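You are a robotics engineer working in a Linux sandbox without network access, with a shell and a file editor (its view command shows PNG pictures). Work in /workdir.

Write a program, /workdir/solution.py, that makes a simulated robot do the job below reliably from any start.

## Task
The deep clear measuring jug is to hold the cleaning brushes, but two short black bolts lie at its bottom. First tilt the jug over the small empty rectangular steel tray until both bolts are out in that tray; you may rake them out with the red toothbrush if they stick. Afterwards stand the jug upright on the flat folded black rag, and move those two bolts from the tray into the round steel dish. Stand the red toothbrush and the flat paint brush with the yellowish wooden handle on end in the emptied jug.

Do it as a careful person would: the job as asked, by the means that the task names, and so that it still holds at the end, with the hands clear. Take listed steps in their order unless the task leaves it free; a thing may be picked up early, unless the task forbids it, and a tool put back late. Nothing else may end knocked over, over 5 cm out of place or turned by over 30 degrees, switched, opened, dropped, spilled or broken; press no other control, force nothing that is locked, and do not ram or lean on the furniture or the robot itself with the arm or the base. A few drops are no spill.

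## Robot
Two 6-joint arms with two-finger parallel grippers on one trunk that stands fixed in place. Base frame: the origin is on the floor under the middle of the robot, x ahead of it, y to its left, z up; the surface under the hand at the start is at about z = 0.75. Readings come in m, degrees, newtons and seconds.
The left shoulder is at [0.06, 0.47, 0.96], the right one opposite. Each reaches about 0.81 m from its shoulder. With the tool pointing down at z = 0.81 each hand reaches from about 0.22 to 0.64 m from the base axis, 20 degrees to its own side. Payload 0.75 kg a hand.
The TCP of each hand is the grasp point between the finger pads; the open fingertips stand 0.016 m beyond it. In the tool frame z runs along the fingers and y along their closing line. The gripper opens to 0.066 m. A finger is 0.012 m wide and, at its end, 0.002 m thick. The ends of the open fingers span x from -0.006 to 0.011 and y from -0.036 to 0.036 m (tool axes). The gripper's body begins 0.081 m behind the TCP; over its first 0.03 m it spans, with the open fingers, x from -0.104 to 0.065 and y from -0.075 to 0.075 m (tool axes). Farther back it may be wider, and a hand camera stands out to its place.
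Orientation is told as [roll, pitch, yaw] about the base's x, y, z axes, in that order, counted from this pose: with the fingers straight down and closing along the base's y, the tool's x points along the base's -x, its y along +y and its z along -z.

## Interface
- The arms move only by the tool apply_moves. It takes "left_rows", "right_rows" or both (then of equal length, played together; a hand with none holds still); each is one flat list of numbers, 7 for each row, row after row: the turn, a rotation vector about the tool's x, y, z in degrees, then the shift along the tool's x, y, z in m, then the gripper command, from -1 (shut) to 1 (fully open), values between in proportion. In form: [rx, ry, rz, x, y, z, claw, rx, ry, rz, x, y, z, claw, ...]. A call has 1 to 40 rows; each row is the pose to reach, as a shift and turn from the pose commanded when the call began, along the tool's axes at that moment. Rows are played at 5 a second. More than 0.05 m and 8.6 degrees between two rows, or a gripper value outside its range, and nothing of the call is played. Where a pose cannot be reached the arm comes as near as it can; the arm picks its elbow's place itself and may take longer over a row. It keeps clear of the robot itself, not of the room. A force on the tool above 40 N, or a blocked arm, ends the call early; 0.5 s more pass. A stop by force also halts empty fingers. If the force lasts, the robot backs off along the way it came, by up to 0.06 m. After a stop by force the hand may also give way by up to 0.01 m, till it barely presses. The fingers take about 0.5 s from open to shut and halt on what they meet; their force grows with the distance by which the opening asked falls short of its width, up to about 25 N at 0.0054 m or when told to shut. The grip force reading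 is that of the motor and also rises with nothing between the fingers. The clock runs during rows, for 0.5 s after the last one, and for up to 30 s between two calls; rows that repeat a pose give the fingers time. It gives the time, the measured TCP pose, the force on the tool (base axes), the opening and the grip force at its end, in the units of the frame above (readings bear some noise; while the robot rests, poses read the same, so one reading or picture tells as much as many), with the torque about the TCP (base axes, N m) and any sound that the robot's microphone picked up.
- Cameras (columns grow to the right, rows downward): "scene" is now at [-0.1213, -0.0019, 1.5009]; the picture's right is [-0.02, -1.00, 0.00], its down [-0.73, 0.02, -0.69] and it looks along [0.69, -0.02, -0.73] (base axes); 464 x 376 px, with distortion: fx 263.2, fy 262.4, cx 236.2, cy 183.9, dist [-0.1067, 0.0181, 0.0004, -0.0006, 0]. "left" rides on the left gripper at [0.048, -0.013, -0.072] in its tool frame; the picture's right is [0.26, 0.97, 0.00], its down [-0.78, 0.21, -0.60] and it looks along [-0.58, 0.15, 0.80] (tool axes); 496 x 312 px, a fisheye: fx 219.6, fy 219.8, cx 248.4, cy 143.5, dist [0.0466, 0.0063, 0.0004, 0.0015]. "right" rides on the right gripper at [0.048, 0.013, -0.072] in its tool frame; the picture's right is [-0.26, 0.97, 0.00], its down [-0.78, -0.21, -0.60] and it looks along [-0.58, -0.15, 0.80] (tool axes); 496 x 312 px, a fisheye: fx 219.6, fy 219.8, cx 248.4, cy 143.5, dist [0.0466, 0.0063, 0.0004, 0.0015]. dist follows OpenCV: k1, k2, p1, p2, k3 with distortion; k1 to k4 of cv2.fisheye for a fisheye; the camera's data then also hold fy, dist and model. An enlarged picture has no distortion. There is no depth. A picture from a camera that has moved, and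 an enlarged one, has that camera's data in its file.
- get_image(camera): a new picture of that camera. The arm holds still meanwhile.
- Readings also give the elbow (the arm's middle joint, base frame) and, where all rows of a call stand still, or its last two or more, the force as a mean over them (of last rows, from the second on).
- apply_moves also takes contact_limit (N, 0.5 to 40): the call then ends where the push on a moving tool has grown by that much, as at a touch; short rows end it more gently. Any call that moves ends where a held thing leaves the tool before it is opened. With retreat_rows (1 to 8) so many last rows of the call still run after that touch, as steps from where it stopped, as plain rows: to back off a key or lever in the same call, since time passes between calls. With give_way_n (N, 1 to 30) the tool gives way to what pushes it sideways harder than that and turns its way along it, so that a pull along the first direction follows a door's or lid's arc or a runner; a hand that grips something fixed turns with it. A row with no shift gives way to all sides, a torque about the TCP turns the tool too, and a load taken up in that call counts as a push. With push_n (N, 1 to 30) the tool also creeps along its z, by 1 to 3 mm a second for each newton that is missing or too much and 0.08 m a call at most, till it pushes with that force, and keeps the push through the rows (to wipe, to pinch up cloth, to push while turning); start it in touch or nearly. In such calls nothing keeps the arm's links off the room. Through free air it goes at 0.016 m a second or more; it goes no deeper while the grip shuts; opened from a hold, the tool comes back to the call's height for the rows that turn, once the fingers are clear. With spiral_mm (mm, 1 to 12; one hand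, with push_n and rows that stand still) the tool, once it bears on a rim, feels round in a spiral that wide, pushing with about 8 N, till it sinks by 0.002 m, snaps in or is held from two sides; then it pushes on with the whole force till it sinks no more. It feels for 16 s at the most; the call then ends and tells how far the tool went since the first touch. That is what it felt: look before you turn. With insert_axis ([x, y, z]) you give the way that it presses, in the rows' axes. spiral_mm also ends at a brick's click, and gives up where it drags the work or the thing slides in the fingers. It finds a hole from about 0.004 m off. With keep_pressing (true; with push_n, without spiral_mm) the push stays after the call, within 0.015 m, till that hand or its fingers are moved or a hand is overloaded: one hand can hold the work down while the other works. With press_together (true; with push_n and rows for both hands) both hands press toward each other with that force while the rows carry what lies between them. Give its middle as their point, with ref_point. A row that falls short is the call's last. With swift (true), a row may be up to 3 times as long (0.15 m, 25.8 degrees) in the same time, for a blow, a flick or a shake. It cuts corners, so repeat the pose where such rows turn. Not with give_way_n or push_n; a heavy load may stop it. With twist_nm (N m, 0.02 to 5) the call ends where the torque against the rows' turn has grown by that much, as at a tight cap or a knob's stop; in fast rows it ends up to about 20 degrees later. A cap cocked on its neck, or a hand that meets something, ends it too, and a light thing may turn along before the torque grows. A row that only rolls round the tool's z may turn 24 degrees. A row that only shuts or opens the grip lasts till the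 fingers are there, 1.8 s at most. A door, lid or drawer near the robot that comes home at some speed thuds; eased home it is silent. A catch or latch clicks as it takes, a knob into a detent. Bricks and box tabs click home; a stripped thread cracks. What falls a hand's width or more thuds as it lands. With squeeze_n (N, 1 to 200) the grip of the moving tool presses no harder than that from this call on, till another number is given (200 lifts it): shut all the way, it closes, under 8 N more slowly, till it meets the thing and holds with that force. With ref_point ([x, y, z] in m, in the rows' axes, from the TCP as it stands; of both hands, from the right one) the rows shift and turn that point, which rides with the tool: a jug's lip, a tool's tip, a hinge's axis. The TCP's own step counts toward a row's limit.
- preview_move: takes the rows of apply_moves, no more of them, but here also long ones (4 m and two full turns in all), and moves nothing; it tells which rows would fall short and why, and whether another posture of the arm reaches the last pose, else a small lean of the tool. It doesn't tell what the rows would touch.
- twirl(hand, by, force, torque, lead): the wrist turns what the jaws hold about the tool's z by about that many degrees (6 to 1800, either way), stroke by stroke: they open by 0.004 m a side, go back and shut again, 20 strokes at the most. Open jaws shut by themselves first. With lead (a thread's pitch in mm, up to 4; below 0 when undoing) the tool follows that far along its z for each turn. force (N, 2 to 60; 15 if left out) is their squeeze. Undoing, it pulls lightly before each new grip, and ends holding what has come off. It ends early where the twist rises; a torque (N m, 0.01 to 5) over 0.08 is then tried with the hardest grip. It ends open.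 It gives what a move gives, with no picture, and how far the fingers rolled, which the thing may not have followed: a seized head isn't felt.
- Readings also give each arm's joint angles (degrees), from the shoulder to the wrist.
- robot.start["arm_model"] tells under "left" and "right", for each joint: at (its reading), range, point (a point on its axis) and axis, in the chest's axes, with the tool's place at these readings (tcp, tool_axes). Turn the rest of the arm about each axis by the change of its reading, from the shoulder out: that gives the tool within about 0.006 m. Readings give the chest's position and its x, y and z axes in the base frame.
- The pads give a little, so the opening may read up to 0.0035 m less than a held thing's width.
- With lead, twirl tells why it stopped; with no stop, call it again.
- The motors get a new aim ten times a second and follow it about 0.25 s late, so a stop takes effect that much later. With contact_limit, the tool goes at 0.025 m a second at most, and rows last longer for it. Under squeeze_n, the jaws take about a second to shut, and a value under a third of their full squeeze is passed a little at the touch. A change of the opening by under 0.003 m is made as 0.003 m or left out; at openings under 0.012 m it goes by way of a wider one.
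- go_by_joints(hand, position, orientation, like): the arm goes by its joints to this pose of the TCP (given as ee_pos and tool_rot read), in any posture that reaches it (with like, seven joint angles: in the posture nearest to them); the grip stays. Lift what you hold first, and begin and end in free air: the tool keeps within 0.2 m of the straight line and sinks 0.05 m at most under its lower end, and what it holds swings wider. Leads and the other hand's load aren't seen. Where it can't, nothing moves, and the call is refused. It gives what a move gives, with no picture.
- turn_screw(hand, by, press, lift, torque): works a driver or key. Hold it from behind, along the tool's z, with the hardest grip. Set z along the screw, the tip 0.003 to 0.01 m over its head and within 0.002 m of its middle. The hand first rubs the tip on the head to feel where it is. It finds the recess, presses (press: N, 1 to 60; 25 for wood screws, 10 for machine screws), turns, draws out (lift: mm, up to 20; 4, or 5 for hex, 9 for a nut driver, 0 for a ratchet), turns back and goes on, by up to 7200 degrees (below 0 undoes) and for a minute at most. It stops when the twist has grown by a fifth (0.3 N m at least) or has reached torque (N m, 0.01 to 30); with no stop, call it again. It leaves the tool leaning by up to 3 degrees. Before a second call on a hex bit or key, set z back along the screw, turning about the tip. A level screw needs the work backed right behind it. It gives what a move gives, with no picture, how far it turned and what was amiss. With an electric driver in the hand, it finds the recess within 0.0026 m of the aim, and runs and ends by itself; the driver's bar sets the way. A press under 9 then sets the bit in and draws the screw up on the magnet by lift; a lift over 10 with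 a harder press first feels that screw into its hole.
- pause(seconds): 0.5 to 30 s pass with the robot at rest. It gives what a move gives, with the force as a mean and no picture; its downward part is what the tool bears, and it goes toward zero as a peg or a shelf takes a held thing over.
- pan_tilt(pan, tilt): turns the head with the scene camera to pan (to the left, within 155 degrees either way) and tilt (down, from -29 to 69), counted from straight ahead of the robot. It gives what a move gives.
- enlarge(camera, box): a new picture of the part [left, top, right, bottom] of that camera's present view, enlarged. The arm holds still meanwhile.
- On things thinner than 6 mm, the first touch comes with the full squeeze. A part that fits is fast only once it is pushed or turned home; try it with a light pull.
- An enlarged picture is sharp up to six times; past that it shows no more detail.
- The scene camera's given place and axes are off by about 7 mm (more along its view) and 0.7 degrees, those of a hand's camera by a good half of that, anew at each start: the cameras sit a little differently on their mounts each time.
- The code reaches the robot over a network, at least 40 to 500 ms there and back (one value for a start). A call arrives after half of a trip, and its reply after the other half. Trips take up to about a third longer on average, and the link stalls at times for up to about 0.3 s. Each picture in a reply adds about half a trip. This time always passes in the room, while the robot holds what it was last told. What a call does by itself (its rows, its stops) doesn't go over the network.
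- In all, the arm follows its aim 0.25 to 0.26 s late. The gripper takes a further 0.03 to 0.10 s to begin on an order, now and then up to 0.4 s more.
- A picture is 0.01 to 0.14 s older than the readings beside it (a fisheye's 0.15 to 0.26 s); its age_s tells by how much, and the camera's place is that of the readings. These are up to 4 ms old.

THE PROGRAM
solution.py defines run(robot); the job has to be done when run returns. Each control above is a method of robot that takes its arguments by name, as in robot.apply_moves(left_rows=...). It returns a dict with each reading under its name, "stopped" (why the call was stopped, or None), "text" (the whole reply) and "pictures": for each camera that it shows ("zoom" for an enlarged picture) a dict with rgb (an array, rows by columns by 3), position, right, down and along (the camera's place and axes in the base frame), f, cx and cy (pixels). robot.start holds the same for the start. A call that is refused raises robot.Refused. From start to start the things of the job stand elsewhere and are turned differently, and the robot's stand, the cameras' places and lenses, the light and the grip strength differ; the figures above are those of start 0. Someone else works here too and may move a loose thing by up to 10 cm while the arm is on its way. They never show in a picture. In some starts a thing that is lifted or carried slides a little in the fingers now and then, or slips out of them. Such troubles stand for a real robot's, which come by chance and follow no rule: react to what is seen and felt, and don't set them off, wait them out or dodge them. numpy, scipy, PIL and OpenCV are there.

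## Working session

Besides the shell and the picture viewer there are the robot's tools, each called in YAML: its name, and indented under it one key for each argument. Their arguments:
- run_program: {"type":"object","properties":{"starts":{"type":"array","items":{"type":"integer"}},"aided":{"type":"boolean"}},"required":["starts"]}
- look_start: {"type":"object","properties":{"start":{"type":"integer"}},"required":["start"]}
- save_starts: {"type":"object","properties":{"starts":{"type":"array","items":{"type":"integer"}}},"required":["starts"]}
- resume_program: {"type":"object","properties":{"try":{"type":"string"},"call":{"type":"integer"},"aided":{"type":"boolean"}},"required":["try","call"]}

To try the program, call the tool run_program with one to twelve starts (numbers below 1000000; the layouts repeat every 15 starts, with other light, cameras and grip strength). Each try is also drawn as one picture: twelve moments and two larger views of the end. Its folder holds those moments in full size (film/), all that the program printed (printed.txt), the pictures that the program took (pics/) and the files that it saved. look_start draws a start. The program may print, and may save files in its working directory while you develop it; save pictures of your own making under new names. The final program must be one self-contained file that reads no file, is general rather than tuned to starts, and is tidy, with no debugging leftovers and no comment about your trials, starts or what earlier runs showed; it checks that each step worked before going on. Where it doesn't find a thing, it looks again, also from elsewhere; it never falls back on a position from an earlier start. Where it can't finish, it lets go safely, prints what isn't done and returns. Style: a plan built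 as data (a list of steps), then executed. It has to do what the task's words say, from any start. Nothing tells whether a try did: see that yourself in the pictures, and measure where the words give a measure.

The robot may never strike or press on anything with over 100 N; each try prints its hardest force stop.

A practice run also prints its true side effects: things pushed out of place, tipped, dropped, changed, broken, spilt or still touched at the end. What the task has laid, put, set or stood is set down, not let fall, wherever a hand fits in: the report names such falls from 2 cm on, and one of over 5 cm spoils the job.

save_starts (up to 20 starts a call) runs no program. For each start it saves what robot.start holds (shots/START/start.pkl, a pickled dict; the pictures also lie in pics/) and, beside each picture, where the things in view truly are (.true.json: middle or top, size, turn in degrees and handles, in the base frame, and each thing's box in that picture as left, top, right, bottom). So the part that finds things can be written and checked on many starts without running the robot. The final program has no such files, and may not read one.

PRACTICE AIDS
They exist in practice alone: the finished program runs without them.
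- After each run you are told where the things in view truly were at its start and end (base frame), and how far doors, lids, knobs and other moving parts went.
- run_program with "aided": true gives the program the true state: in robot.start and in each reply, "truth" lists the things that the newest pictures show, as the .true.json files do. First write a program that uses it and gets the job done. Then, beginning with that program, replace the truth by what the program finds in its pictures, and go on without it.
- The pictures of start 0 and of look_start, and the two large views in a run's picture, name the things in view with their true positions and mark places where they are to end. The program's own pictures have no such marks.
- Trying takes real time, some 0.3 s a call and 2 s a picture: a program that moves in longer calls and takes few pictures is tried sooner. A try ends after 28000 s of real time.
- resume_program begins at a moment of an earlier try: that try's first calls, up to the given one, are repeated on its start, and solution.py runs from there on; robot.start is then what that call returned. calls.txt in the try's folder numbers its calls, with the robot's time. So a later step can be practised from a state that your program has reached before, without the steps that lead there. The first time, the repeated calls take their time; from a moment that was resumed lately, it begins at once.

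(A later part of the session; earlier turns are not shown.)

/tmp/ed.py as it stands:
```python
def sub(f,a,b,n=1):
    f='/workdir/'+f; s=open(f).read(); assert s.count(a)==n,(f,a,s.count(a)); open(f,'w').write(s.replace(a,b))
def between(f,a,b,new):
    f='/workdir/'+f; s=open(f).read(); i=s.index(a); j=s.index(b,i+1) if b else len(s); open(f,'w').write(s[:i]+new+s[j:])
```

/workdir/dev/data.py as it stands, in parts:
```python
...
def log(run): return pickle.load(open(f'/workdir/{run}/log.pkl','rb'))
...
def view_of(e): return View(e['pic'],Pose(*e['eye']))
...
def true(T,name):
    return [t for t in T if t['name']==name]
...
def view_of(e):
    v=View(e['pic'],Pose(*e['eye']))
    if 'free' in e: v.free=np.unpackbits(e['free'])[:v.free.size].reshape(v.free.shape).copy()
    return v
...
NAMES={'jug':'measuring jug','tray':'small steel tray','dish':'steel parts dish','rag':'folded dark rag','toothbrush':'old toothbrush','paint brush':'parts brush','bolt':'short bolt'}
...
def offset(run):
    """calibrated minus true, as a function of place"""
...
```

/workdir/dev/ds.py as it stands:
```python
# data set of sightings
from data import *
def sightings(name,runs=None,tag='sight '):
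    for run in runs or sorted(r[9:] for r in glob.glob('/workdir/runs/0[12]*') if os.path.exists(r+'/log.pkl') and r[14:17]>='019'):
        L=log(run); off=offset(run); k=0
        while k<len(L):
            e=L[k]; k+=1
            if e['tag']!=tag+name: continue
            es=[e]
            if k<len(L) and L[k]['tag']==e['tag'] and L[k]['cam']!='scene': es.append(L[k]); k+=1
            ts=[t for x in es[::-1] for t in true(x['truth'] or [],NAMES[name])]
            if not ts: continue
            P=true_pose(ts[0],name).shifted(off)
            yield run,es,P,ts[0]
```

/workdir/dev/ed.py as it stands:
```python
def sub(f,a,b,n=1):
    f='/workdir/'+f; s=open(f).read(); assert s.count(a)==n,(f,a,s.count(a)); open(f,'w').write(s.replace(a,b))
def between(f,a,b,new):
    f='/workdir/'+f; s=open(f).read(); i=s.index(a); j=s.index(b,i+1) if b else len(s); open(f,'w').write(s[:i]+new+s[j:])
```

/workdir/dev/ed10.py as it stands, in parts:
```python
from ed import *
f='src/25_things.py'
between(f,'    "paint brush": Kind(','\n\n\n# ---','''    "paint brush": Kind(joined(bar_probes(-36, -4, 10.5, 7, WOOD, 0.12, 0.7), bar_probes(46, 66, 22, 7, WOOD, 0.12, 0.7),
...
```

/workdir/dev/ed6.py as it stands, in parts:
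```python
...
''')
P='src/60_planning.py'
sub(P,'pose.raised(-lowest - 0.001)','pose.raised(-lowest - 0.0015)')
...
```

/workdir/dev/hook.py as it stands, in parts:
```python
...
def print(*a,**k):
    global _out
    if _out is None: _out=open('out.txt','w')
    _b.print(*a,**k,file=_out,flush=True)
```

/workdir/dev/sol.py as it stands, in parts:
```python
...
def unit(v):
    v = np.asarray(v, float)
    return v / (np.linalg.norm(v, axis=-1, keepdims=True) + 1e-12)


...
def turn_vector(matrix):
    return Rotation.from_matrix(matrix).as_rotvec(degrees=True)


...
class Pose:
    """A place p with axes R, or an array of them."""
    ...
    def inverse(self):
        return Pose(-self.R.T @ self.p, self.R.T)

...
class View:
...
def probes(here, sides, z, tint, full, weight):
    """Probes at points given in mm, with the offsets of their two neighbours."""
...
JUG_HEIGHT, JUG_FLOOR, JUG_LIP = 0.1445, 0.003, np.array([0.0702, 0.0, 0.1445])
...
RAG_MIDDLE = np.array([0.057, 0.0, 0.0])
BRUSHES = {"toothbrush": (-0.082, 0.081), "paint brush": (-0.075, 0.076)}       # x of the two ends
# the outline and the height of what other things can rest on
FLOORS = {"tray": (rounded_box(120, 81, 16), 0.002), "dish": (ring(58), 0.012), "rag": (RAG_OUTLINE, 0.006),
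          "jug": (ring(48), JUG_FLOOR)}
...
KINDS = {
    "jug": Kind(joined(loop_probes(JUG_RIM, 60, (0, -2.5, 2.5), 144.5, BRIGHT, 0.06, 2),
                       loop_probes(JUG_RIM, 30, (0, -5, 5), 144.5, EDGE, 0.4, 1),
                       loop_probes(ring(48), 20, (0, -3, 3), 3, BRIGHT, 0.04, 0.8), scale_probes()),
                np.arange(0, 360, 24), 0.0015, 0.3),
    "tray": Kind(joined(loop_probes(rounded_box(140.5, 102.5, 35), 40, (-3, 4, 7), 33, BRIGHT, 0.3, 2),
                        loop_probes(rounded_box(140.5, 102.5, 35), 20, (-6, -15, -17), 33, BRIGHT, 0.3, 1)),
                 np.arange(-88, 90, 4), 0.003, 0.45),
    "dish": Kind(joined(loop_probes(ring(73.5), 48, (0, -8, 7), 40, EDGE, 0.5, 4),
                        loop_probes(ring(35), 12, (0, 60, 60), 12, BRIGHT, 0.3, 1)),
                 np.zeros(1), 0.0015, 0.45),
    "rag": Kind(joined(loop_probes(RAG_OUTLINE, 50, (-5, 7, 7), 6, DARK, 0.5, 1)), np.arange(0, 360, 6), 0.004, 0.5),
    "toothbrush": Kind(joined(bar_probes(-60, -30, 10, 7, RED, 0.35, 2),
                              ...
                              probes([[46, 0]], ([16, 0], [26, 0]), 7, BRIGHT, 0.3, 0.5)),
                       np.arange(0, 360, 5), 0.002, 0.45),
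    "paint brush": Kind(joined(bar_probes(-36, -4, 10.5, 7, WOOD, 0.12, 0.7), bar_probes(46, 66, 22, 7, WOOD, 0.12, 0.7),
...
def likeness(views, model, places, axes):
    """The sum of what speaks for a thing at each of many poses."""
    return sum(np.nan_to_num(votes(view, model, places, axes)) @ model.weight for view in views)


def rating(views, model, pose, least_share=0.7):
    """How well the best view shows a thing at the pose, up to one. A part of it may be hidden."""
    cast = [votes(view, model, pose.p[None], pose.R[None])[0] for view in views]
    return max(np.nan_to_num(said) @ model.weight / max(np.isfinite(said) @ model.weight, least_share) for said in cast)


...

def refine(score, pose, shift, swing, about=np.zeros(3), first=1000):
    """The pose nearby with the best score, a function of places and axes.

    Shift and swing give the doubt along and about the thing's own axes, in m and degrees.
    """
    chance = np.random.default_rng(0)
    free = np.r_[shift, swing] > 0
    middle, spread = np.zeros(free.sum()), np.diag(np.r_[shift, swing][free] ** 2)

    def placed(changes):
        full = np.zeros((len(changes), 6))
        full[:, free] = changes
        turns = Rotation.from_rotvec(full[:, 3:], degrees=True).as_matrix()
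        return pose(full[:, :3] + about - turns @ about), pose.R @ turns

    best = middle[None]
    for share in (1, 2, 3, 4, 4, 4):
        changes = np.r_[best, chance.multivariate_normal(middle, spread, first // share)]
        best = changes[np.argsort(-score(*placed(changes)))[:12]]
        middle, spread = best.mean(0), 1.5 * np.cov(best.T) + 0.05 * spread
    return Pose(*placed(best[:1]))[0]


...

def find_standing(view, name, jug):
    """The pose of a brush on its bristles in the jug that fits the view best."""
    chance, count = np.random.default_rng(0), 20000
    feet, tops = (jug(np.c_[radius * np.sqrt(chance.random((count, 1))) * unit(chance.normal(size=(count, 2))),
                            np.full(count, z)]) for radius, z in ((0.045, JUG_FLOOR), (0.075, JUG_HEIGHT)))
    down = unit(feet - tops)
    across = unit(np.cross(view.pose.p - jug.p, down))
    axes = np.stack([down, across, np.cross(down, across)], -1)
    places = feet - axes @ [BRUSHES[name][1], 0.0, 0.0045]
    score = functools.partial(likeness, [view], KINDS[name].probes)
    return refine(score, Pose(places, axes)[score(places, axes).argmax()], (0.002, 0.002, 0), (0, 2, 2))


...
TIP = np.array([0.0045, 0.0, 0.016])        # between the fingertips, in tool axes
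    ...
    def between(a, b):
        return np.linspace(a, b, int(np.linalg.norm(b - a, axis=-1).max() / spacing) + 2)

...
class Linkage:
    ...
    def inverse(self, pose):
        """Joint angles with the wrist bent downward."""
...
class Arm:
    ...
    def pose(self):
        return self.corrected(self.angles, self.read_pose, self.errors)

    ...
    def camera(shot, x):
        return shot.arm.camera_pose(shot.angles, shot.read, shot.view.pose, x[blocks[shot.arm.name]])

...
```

View /workdir/v/a.png

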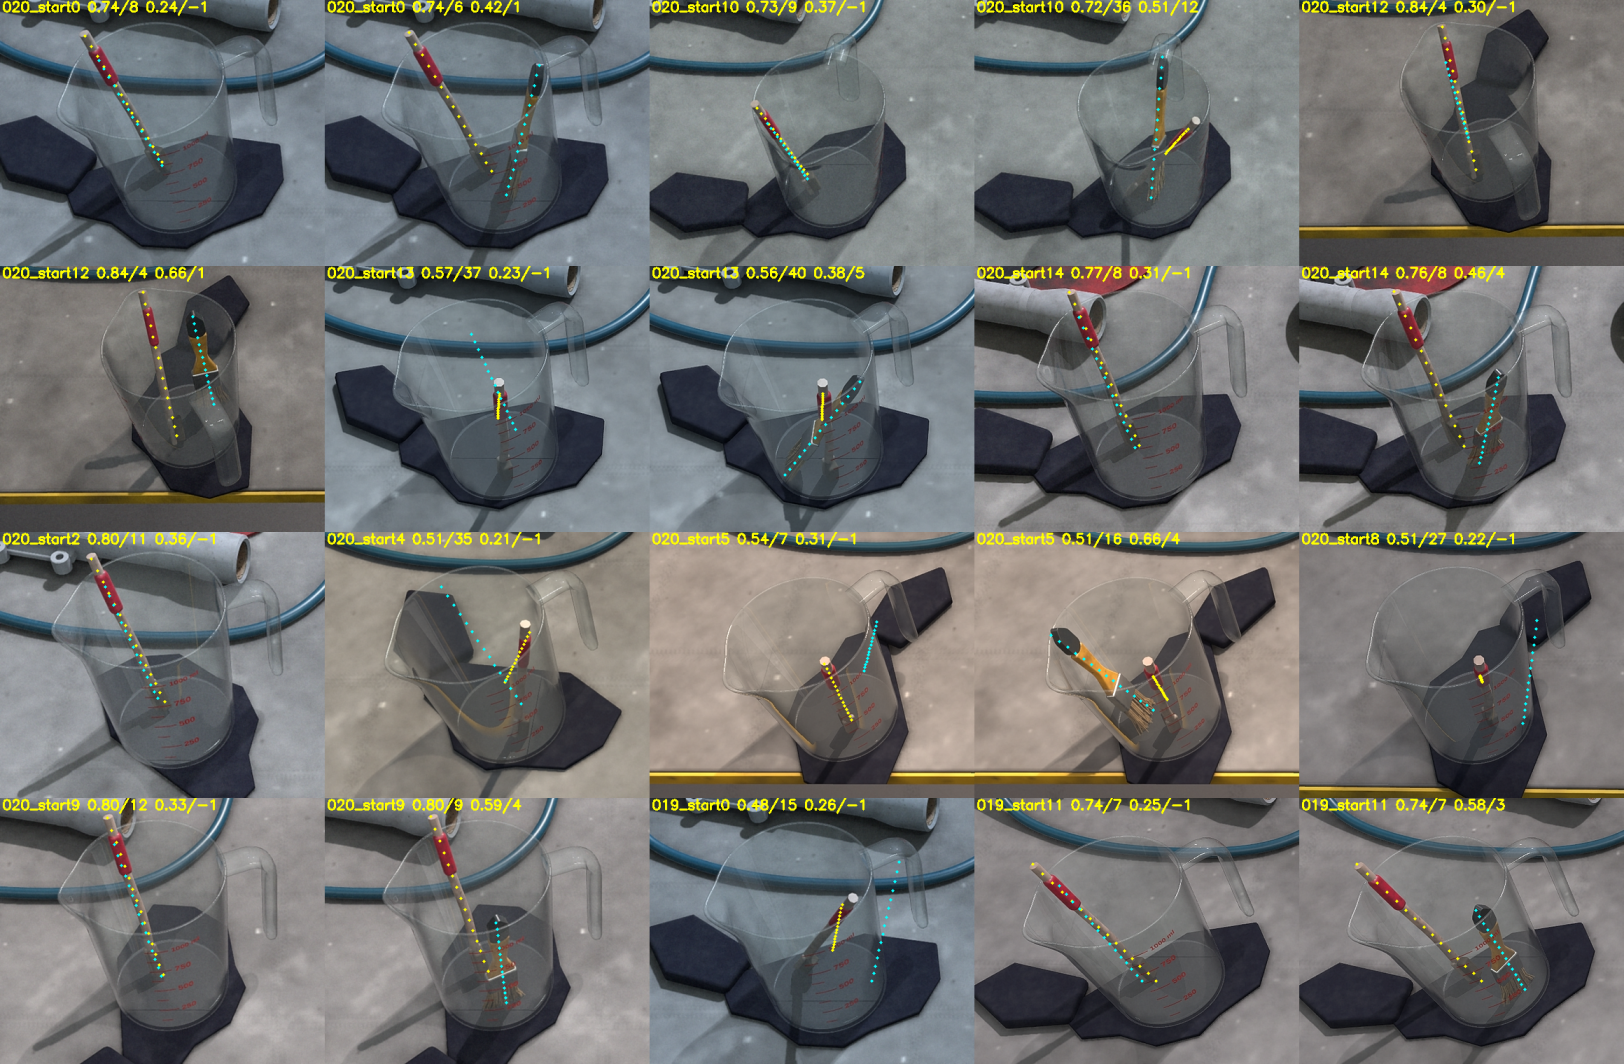

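```bash
cd /workdir/dev && export OMP_NUM_THREADS=1 OPENBLAS_NUM_THREADS=1 && cat > h3.py <<'E'
from ds import *
runs=sorted(r[9:] for r in glob.glob('/workdir/runs/020*'))+sorted(r[9:] for r in glob.glob('/workdir/runs/019*'))
rows={n:[] for n in('jug',*BRUSHES)}
for run in runs:
    L=log(run); off=offset(run); cur=None
    for k,e in enumerate(L):
        h=e.get('hold')
        if not h: cur=None; continue
        if e['tag']!='check_hold' or e['cam']!='scene': continue
        name=h[1]; grasp,tool=Pose(*h[2:4]),Pose(*h[4:6])
        mid={'jug':[-0.015,0,0.072],'toothbrush':[0,0,0.007],'paint brush':[-0.002,0,0.005]}[name]
        if cur is None: cur=(grasp,[]); rows[name].append((run[5:],e['n'],cur[1]))
        ts=[t for x in L[k:k+2] for t in true(x['truth'] or [],NAMES[name])]
        if ts: cur[1].append(((tool@cur[0].inverse()).inverse()(np.array(ts[0]['centre'])+off)-mid)*1e3)
for n,R in rows.items():
    print(n,len(R))
    for run,k,ds in R:
        if ds and np.abs(ds).max()>7.5: print('  ',run,k,' '.join(str(d.round().astype(int)) for d in ds))
E
python3 h3.py
```

```text
jug 45
   020_start0 54 [ 1  4 -4] [-2  0 -5] [-1  1 -4] [ -1  -1 -15]
   020_start0 100 [ 0  3 -3] [  2   1 -13]
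   020_start1 54 [-1  0 -3] [  2 -10  -6] [  3 -10  -4] [ -2 -11  -8]
   020_start1 139 [-2  2 -1] [ 0  2 -2] [ 1  1 -2] [ -3  -2 -10]
   020_start10 54 [ 2  2 -3] [  3  -5 -11] [  4  -6 -10] [ 2 -6 -9]
   020_start3 54 [ 0  4 -4] [  2  -4 -10] [ 4 -4 -5] [-1 -4 -5]
   020_start3 101 [  1   2 -11] [  2   0 -12] [  3   0 -12] [  0   0 -12]
   020_start4 54 [ 0  3 -3] [ 0 -5 -8] [ 1 -5 -6] [-1 -9 -9]
   020_start5 54 [ 0  1 -1] [  2  -2 -15] [  2   1 -18] [ -1  -3 -17]
   020_start9 54 [ 0  4 -3] [-2 -7 -9] [ 0 -5 -5] [ 2 -6 -5]
   019_start0 52 [ 2  2 -3] [-1 -1 -6] [  0   0 -10] [  0   3 -12]
   019_start1 52 [0 1 0] [ 2 -9 -6] [ 3 -7 -8] [  1 -13  -7]
   019_start11 53 [-1  1 -2] [-1 -8 -6] [ 0 -7 -4] [ -1 -14  -7]
   019_start6 129 [-3  0 -3] [-1  2 -9] [  0   2 -10] [ -3  -3 -13]
   019_start6 164 [ -4   6 -10] [ -3   6 -11] [ -2   7 -12] [ -4   5 -10]
   019_start6 200 [ -3   3 -13] [ -2   4 -15]
toothbrush 18
paint brush 18
   020_start9 237 [ -1  -5 -10] [ -6   4 -17]
   019_start11 343 [ 2 -3 -1] [ 7 -1 -8]
```

```bash
cd /workdir/dev && export OMP_NUM_THREADS=1 OPENBLAS_NUM_THREADS=1 && cat > ed11.py <<'E'
from ed import *
f='src/25_things.py'
sub(f,'np.arange(0, 360, 24), 0.0015, 0.3)','np.arange(0, 360, 24), 0.0015, 0.23)')
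sub(f,'np.arange(-88, 90, 4), 0.003, 0.45)','np.arange(-88, 90, 4), 0.003, 0.62)')
sub(f,'np.zeros(1), 0.0015, 0.45)','np.zeros(1), 0.0015, 0.5)')
sub(f,'np.arange(0, 360, 6), 0.004, 0.5)','np.arange(0, 360, 6), 0.004, 0.6)')
sub(f,'np.arange(0, 360, 5), 0.002, 0.45)','np.arange(0, 360, 5), 0.002, 0.56)',2)
sub(f,'about=np.zeros(3), first=1000):','about=np.zeros(3), first=1000, caution=0.0):')
sub(f,'''    Shift and swing give the doubt along and about the thing's own axes, in m and degrees.
''','''    Shift and swing give the doubt along and about the pose's own axes, in m and degrees. Caution is
    what a change by that much has to gain.
''')
sub(f,'''    middle, spread = np.zeros(free.sum()), np.diag(np.r_[shift, swing][free] ** 2)
''','''    doubt = np.r_[shift, swing][free]
    middle, spread = np.zeros(free.sum()), np.diag(doubt ** 2)
''')
sub(f,'np.argsort(-score(*placed(changes)))','np.argsort(caution * ((changes / doubt) ** 2).sum(1) - score(*placed(changes)))')
between(f,'def find_standing',None,'''def facing(view, places, axes):
    """Places and axes of brushes on these middle lines that have their upper side turned to the camera."""
    along = axes[..., 0]
    across = unit(np.cross(view.pose.p - places, along))
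    up = np.cross(along, across)
    return places - BRUSH_MIDDLE * up, np.stack([along, across, up], -1)


def find_standing(views, name, jug):
    """The pose of a brush on its bristles in the jug that fits the views best, and how well the best one shows it."""
    def scores(places, axes):
        return np.array([likeness([view], KINDS[name].probes, *facing(view, places, axes)) for view in views])

    chance, count = np.random.default_rng(0), 20000
    feet, tops = (jug(np.c_[radius * np.sqrt(chance.random((count, 1))) * unit(chance.normal(size=(count, 2))),
                            np.full(count, z)]) for radius, z in ((0.045, JUG_FLOOR), (0.075, JUG_HEIGHT)))
    down = unit(feet - tops)
    across = unit(np.cross([1.0, 0.0, 0.0], down))
    lines = Pose(feet - BRUSHES[name][1] * down, np.stack([down, across, np.cross(down, across)], -1))
    line = lines[scores(lines.p, lines.R).sum(0).argmax()]
    line = refine(lambda *poses: scores(*poses).sum(0), line, (0.002, 0.002, 0.002), (0, 2, 2), caution=0.005)
    each = scores(line.p[None], line.R[None])
    return Pose(*facing(views[each.argmax()], line.p, line.R)), each.max()


''')
sub(f,'''BRUSHES = {"toothbrush": (-0.082, 0.081), "paint brush": (-0.075, 0.076)}       # x of the two ends
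''','''BRUSHES = {"toothbrush": (-0.082, 0.081), "paint brush": (-0.075, 0.076)}       # x of the two ends
BRUSH_MIDDLE = 0.0045                       # the height of a brush's middle line
''')
sub('src/60_planning.py','[BRUSHES[name][1], 0.0, 0.0045]','[BRUSHES[name][1], 0.0, BRUSH_MIDDLE]')
E
python3 ed11.py && cat ../src/*.py > sol.py && cat > h1.py <<'E'
from ds import *
from multiprocessing import Pool
def one(run):
    L=log(run); off=offset(run); out=[]; grasp=None
    for k,e in enumerate(L):
        if not e.get('hold'): grasp=None; continue
        if e['tag']!='check_hold' or e['cam']!='scene': continue
        h=e['hold']; name=h[1]; es=L[k:k+2]; views=[view_of(x) for x in es]; kind=KINDS[name]
        tool=Pose(*h[4:6]); grasp=grasp or Pose(*h[2:4]); inv=grasp.inverse()
        ts=[t for x in es for t in true(x['truth'] or [],NAMES[name])]
        model=kind.probes._replace(points=inv(kind.probes.points)); score=functools.partial(likeness,views,model)
        slide=0.005 if name=='jug' else 0.002
        seat=refine(score,tool,(slide,0.001,slide),(1.5,5,1.5),TIP,4000,0.008 if name=='jug' else 0.03)
        r=rating(views,model,seat)
        if r<kind.enough: seat=tool
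        grasp=grasp@seat.inverse()@tool
        if not ts: continue
        c=np.array(ts[0]['centre'])+off
        mid={'jug':[-0.015,0,0.072],'toothbrush':[0,0,0.007],'paint brush':[-0.002,0,0.005]}[name]
        d=tool.inverse()@seat
        out.append((name,run[5:],e['n'],*[np.linalg.norm((P@inv)(mid)-c)*1e3 for P in(tool,seat)],rating(views,model,tool),r,turn_vector(d.R)[1],np.linalg.norm(d(TIP)-TIP)*1e3))
    return out
if __name__=='__main__':
    runs=sorted(r[9:] for r in glob.glob('/workdir/runs/020*'))+sorted(r[9:] for r in glob.glob('/workdir/runs/019*'))
    with Pool(2) as pool: R=sum(pool.map(one,runs,1),[])
    for n in('jug',*BRUSHES):
        A=np.array([r[3:] for r in R if r[0]==n]); print(n,len(A),'err_before err_after rate_before rate_after turn slide'); print(np.percentile(A,(5,50,95),0).round(2))
        for r in R:
            if r[0]==n and (r[4]>10): print('  ',*r[1:3],np.round(r[3:],2))
E
python3 h1.py
```

```text
jug 148 err_before err_after rate_before rate_after turn slide
[[ 1.64  0.73 -0.04  0.19 -2.08  0.  ]
 [ 3.59  2.4   0.01  0.43  0.    1.6 ]
 [10.39  5.03  0.36  0.68  3.77  5.65]]
toothbrush 38 err_before err_after rate_before rate_after turn slide
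[[ 1.61  1.52  0.03  0.1  -1.72  0.  ]
 [ 4.15  4.15  0.32  0.42  0.    0.  ]
 [ 6.94  6.98  0.74  0.84  1.61  2.15]]
paint brush 34 err_before err_after rate_before rate_after turn slide
[[ 1.51  1.62  0.19  0.46 -2.54  0.  ]
 [ 3.89  3.33  0.6   0.69  0.04  1.24]
 [ 9.15  5.94  0.82  0.88  2.45  3.16]]
```

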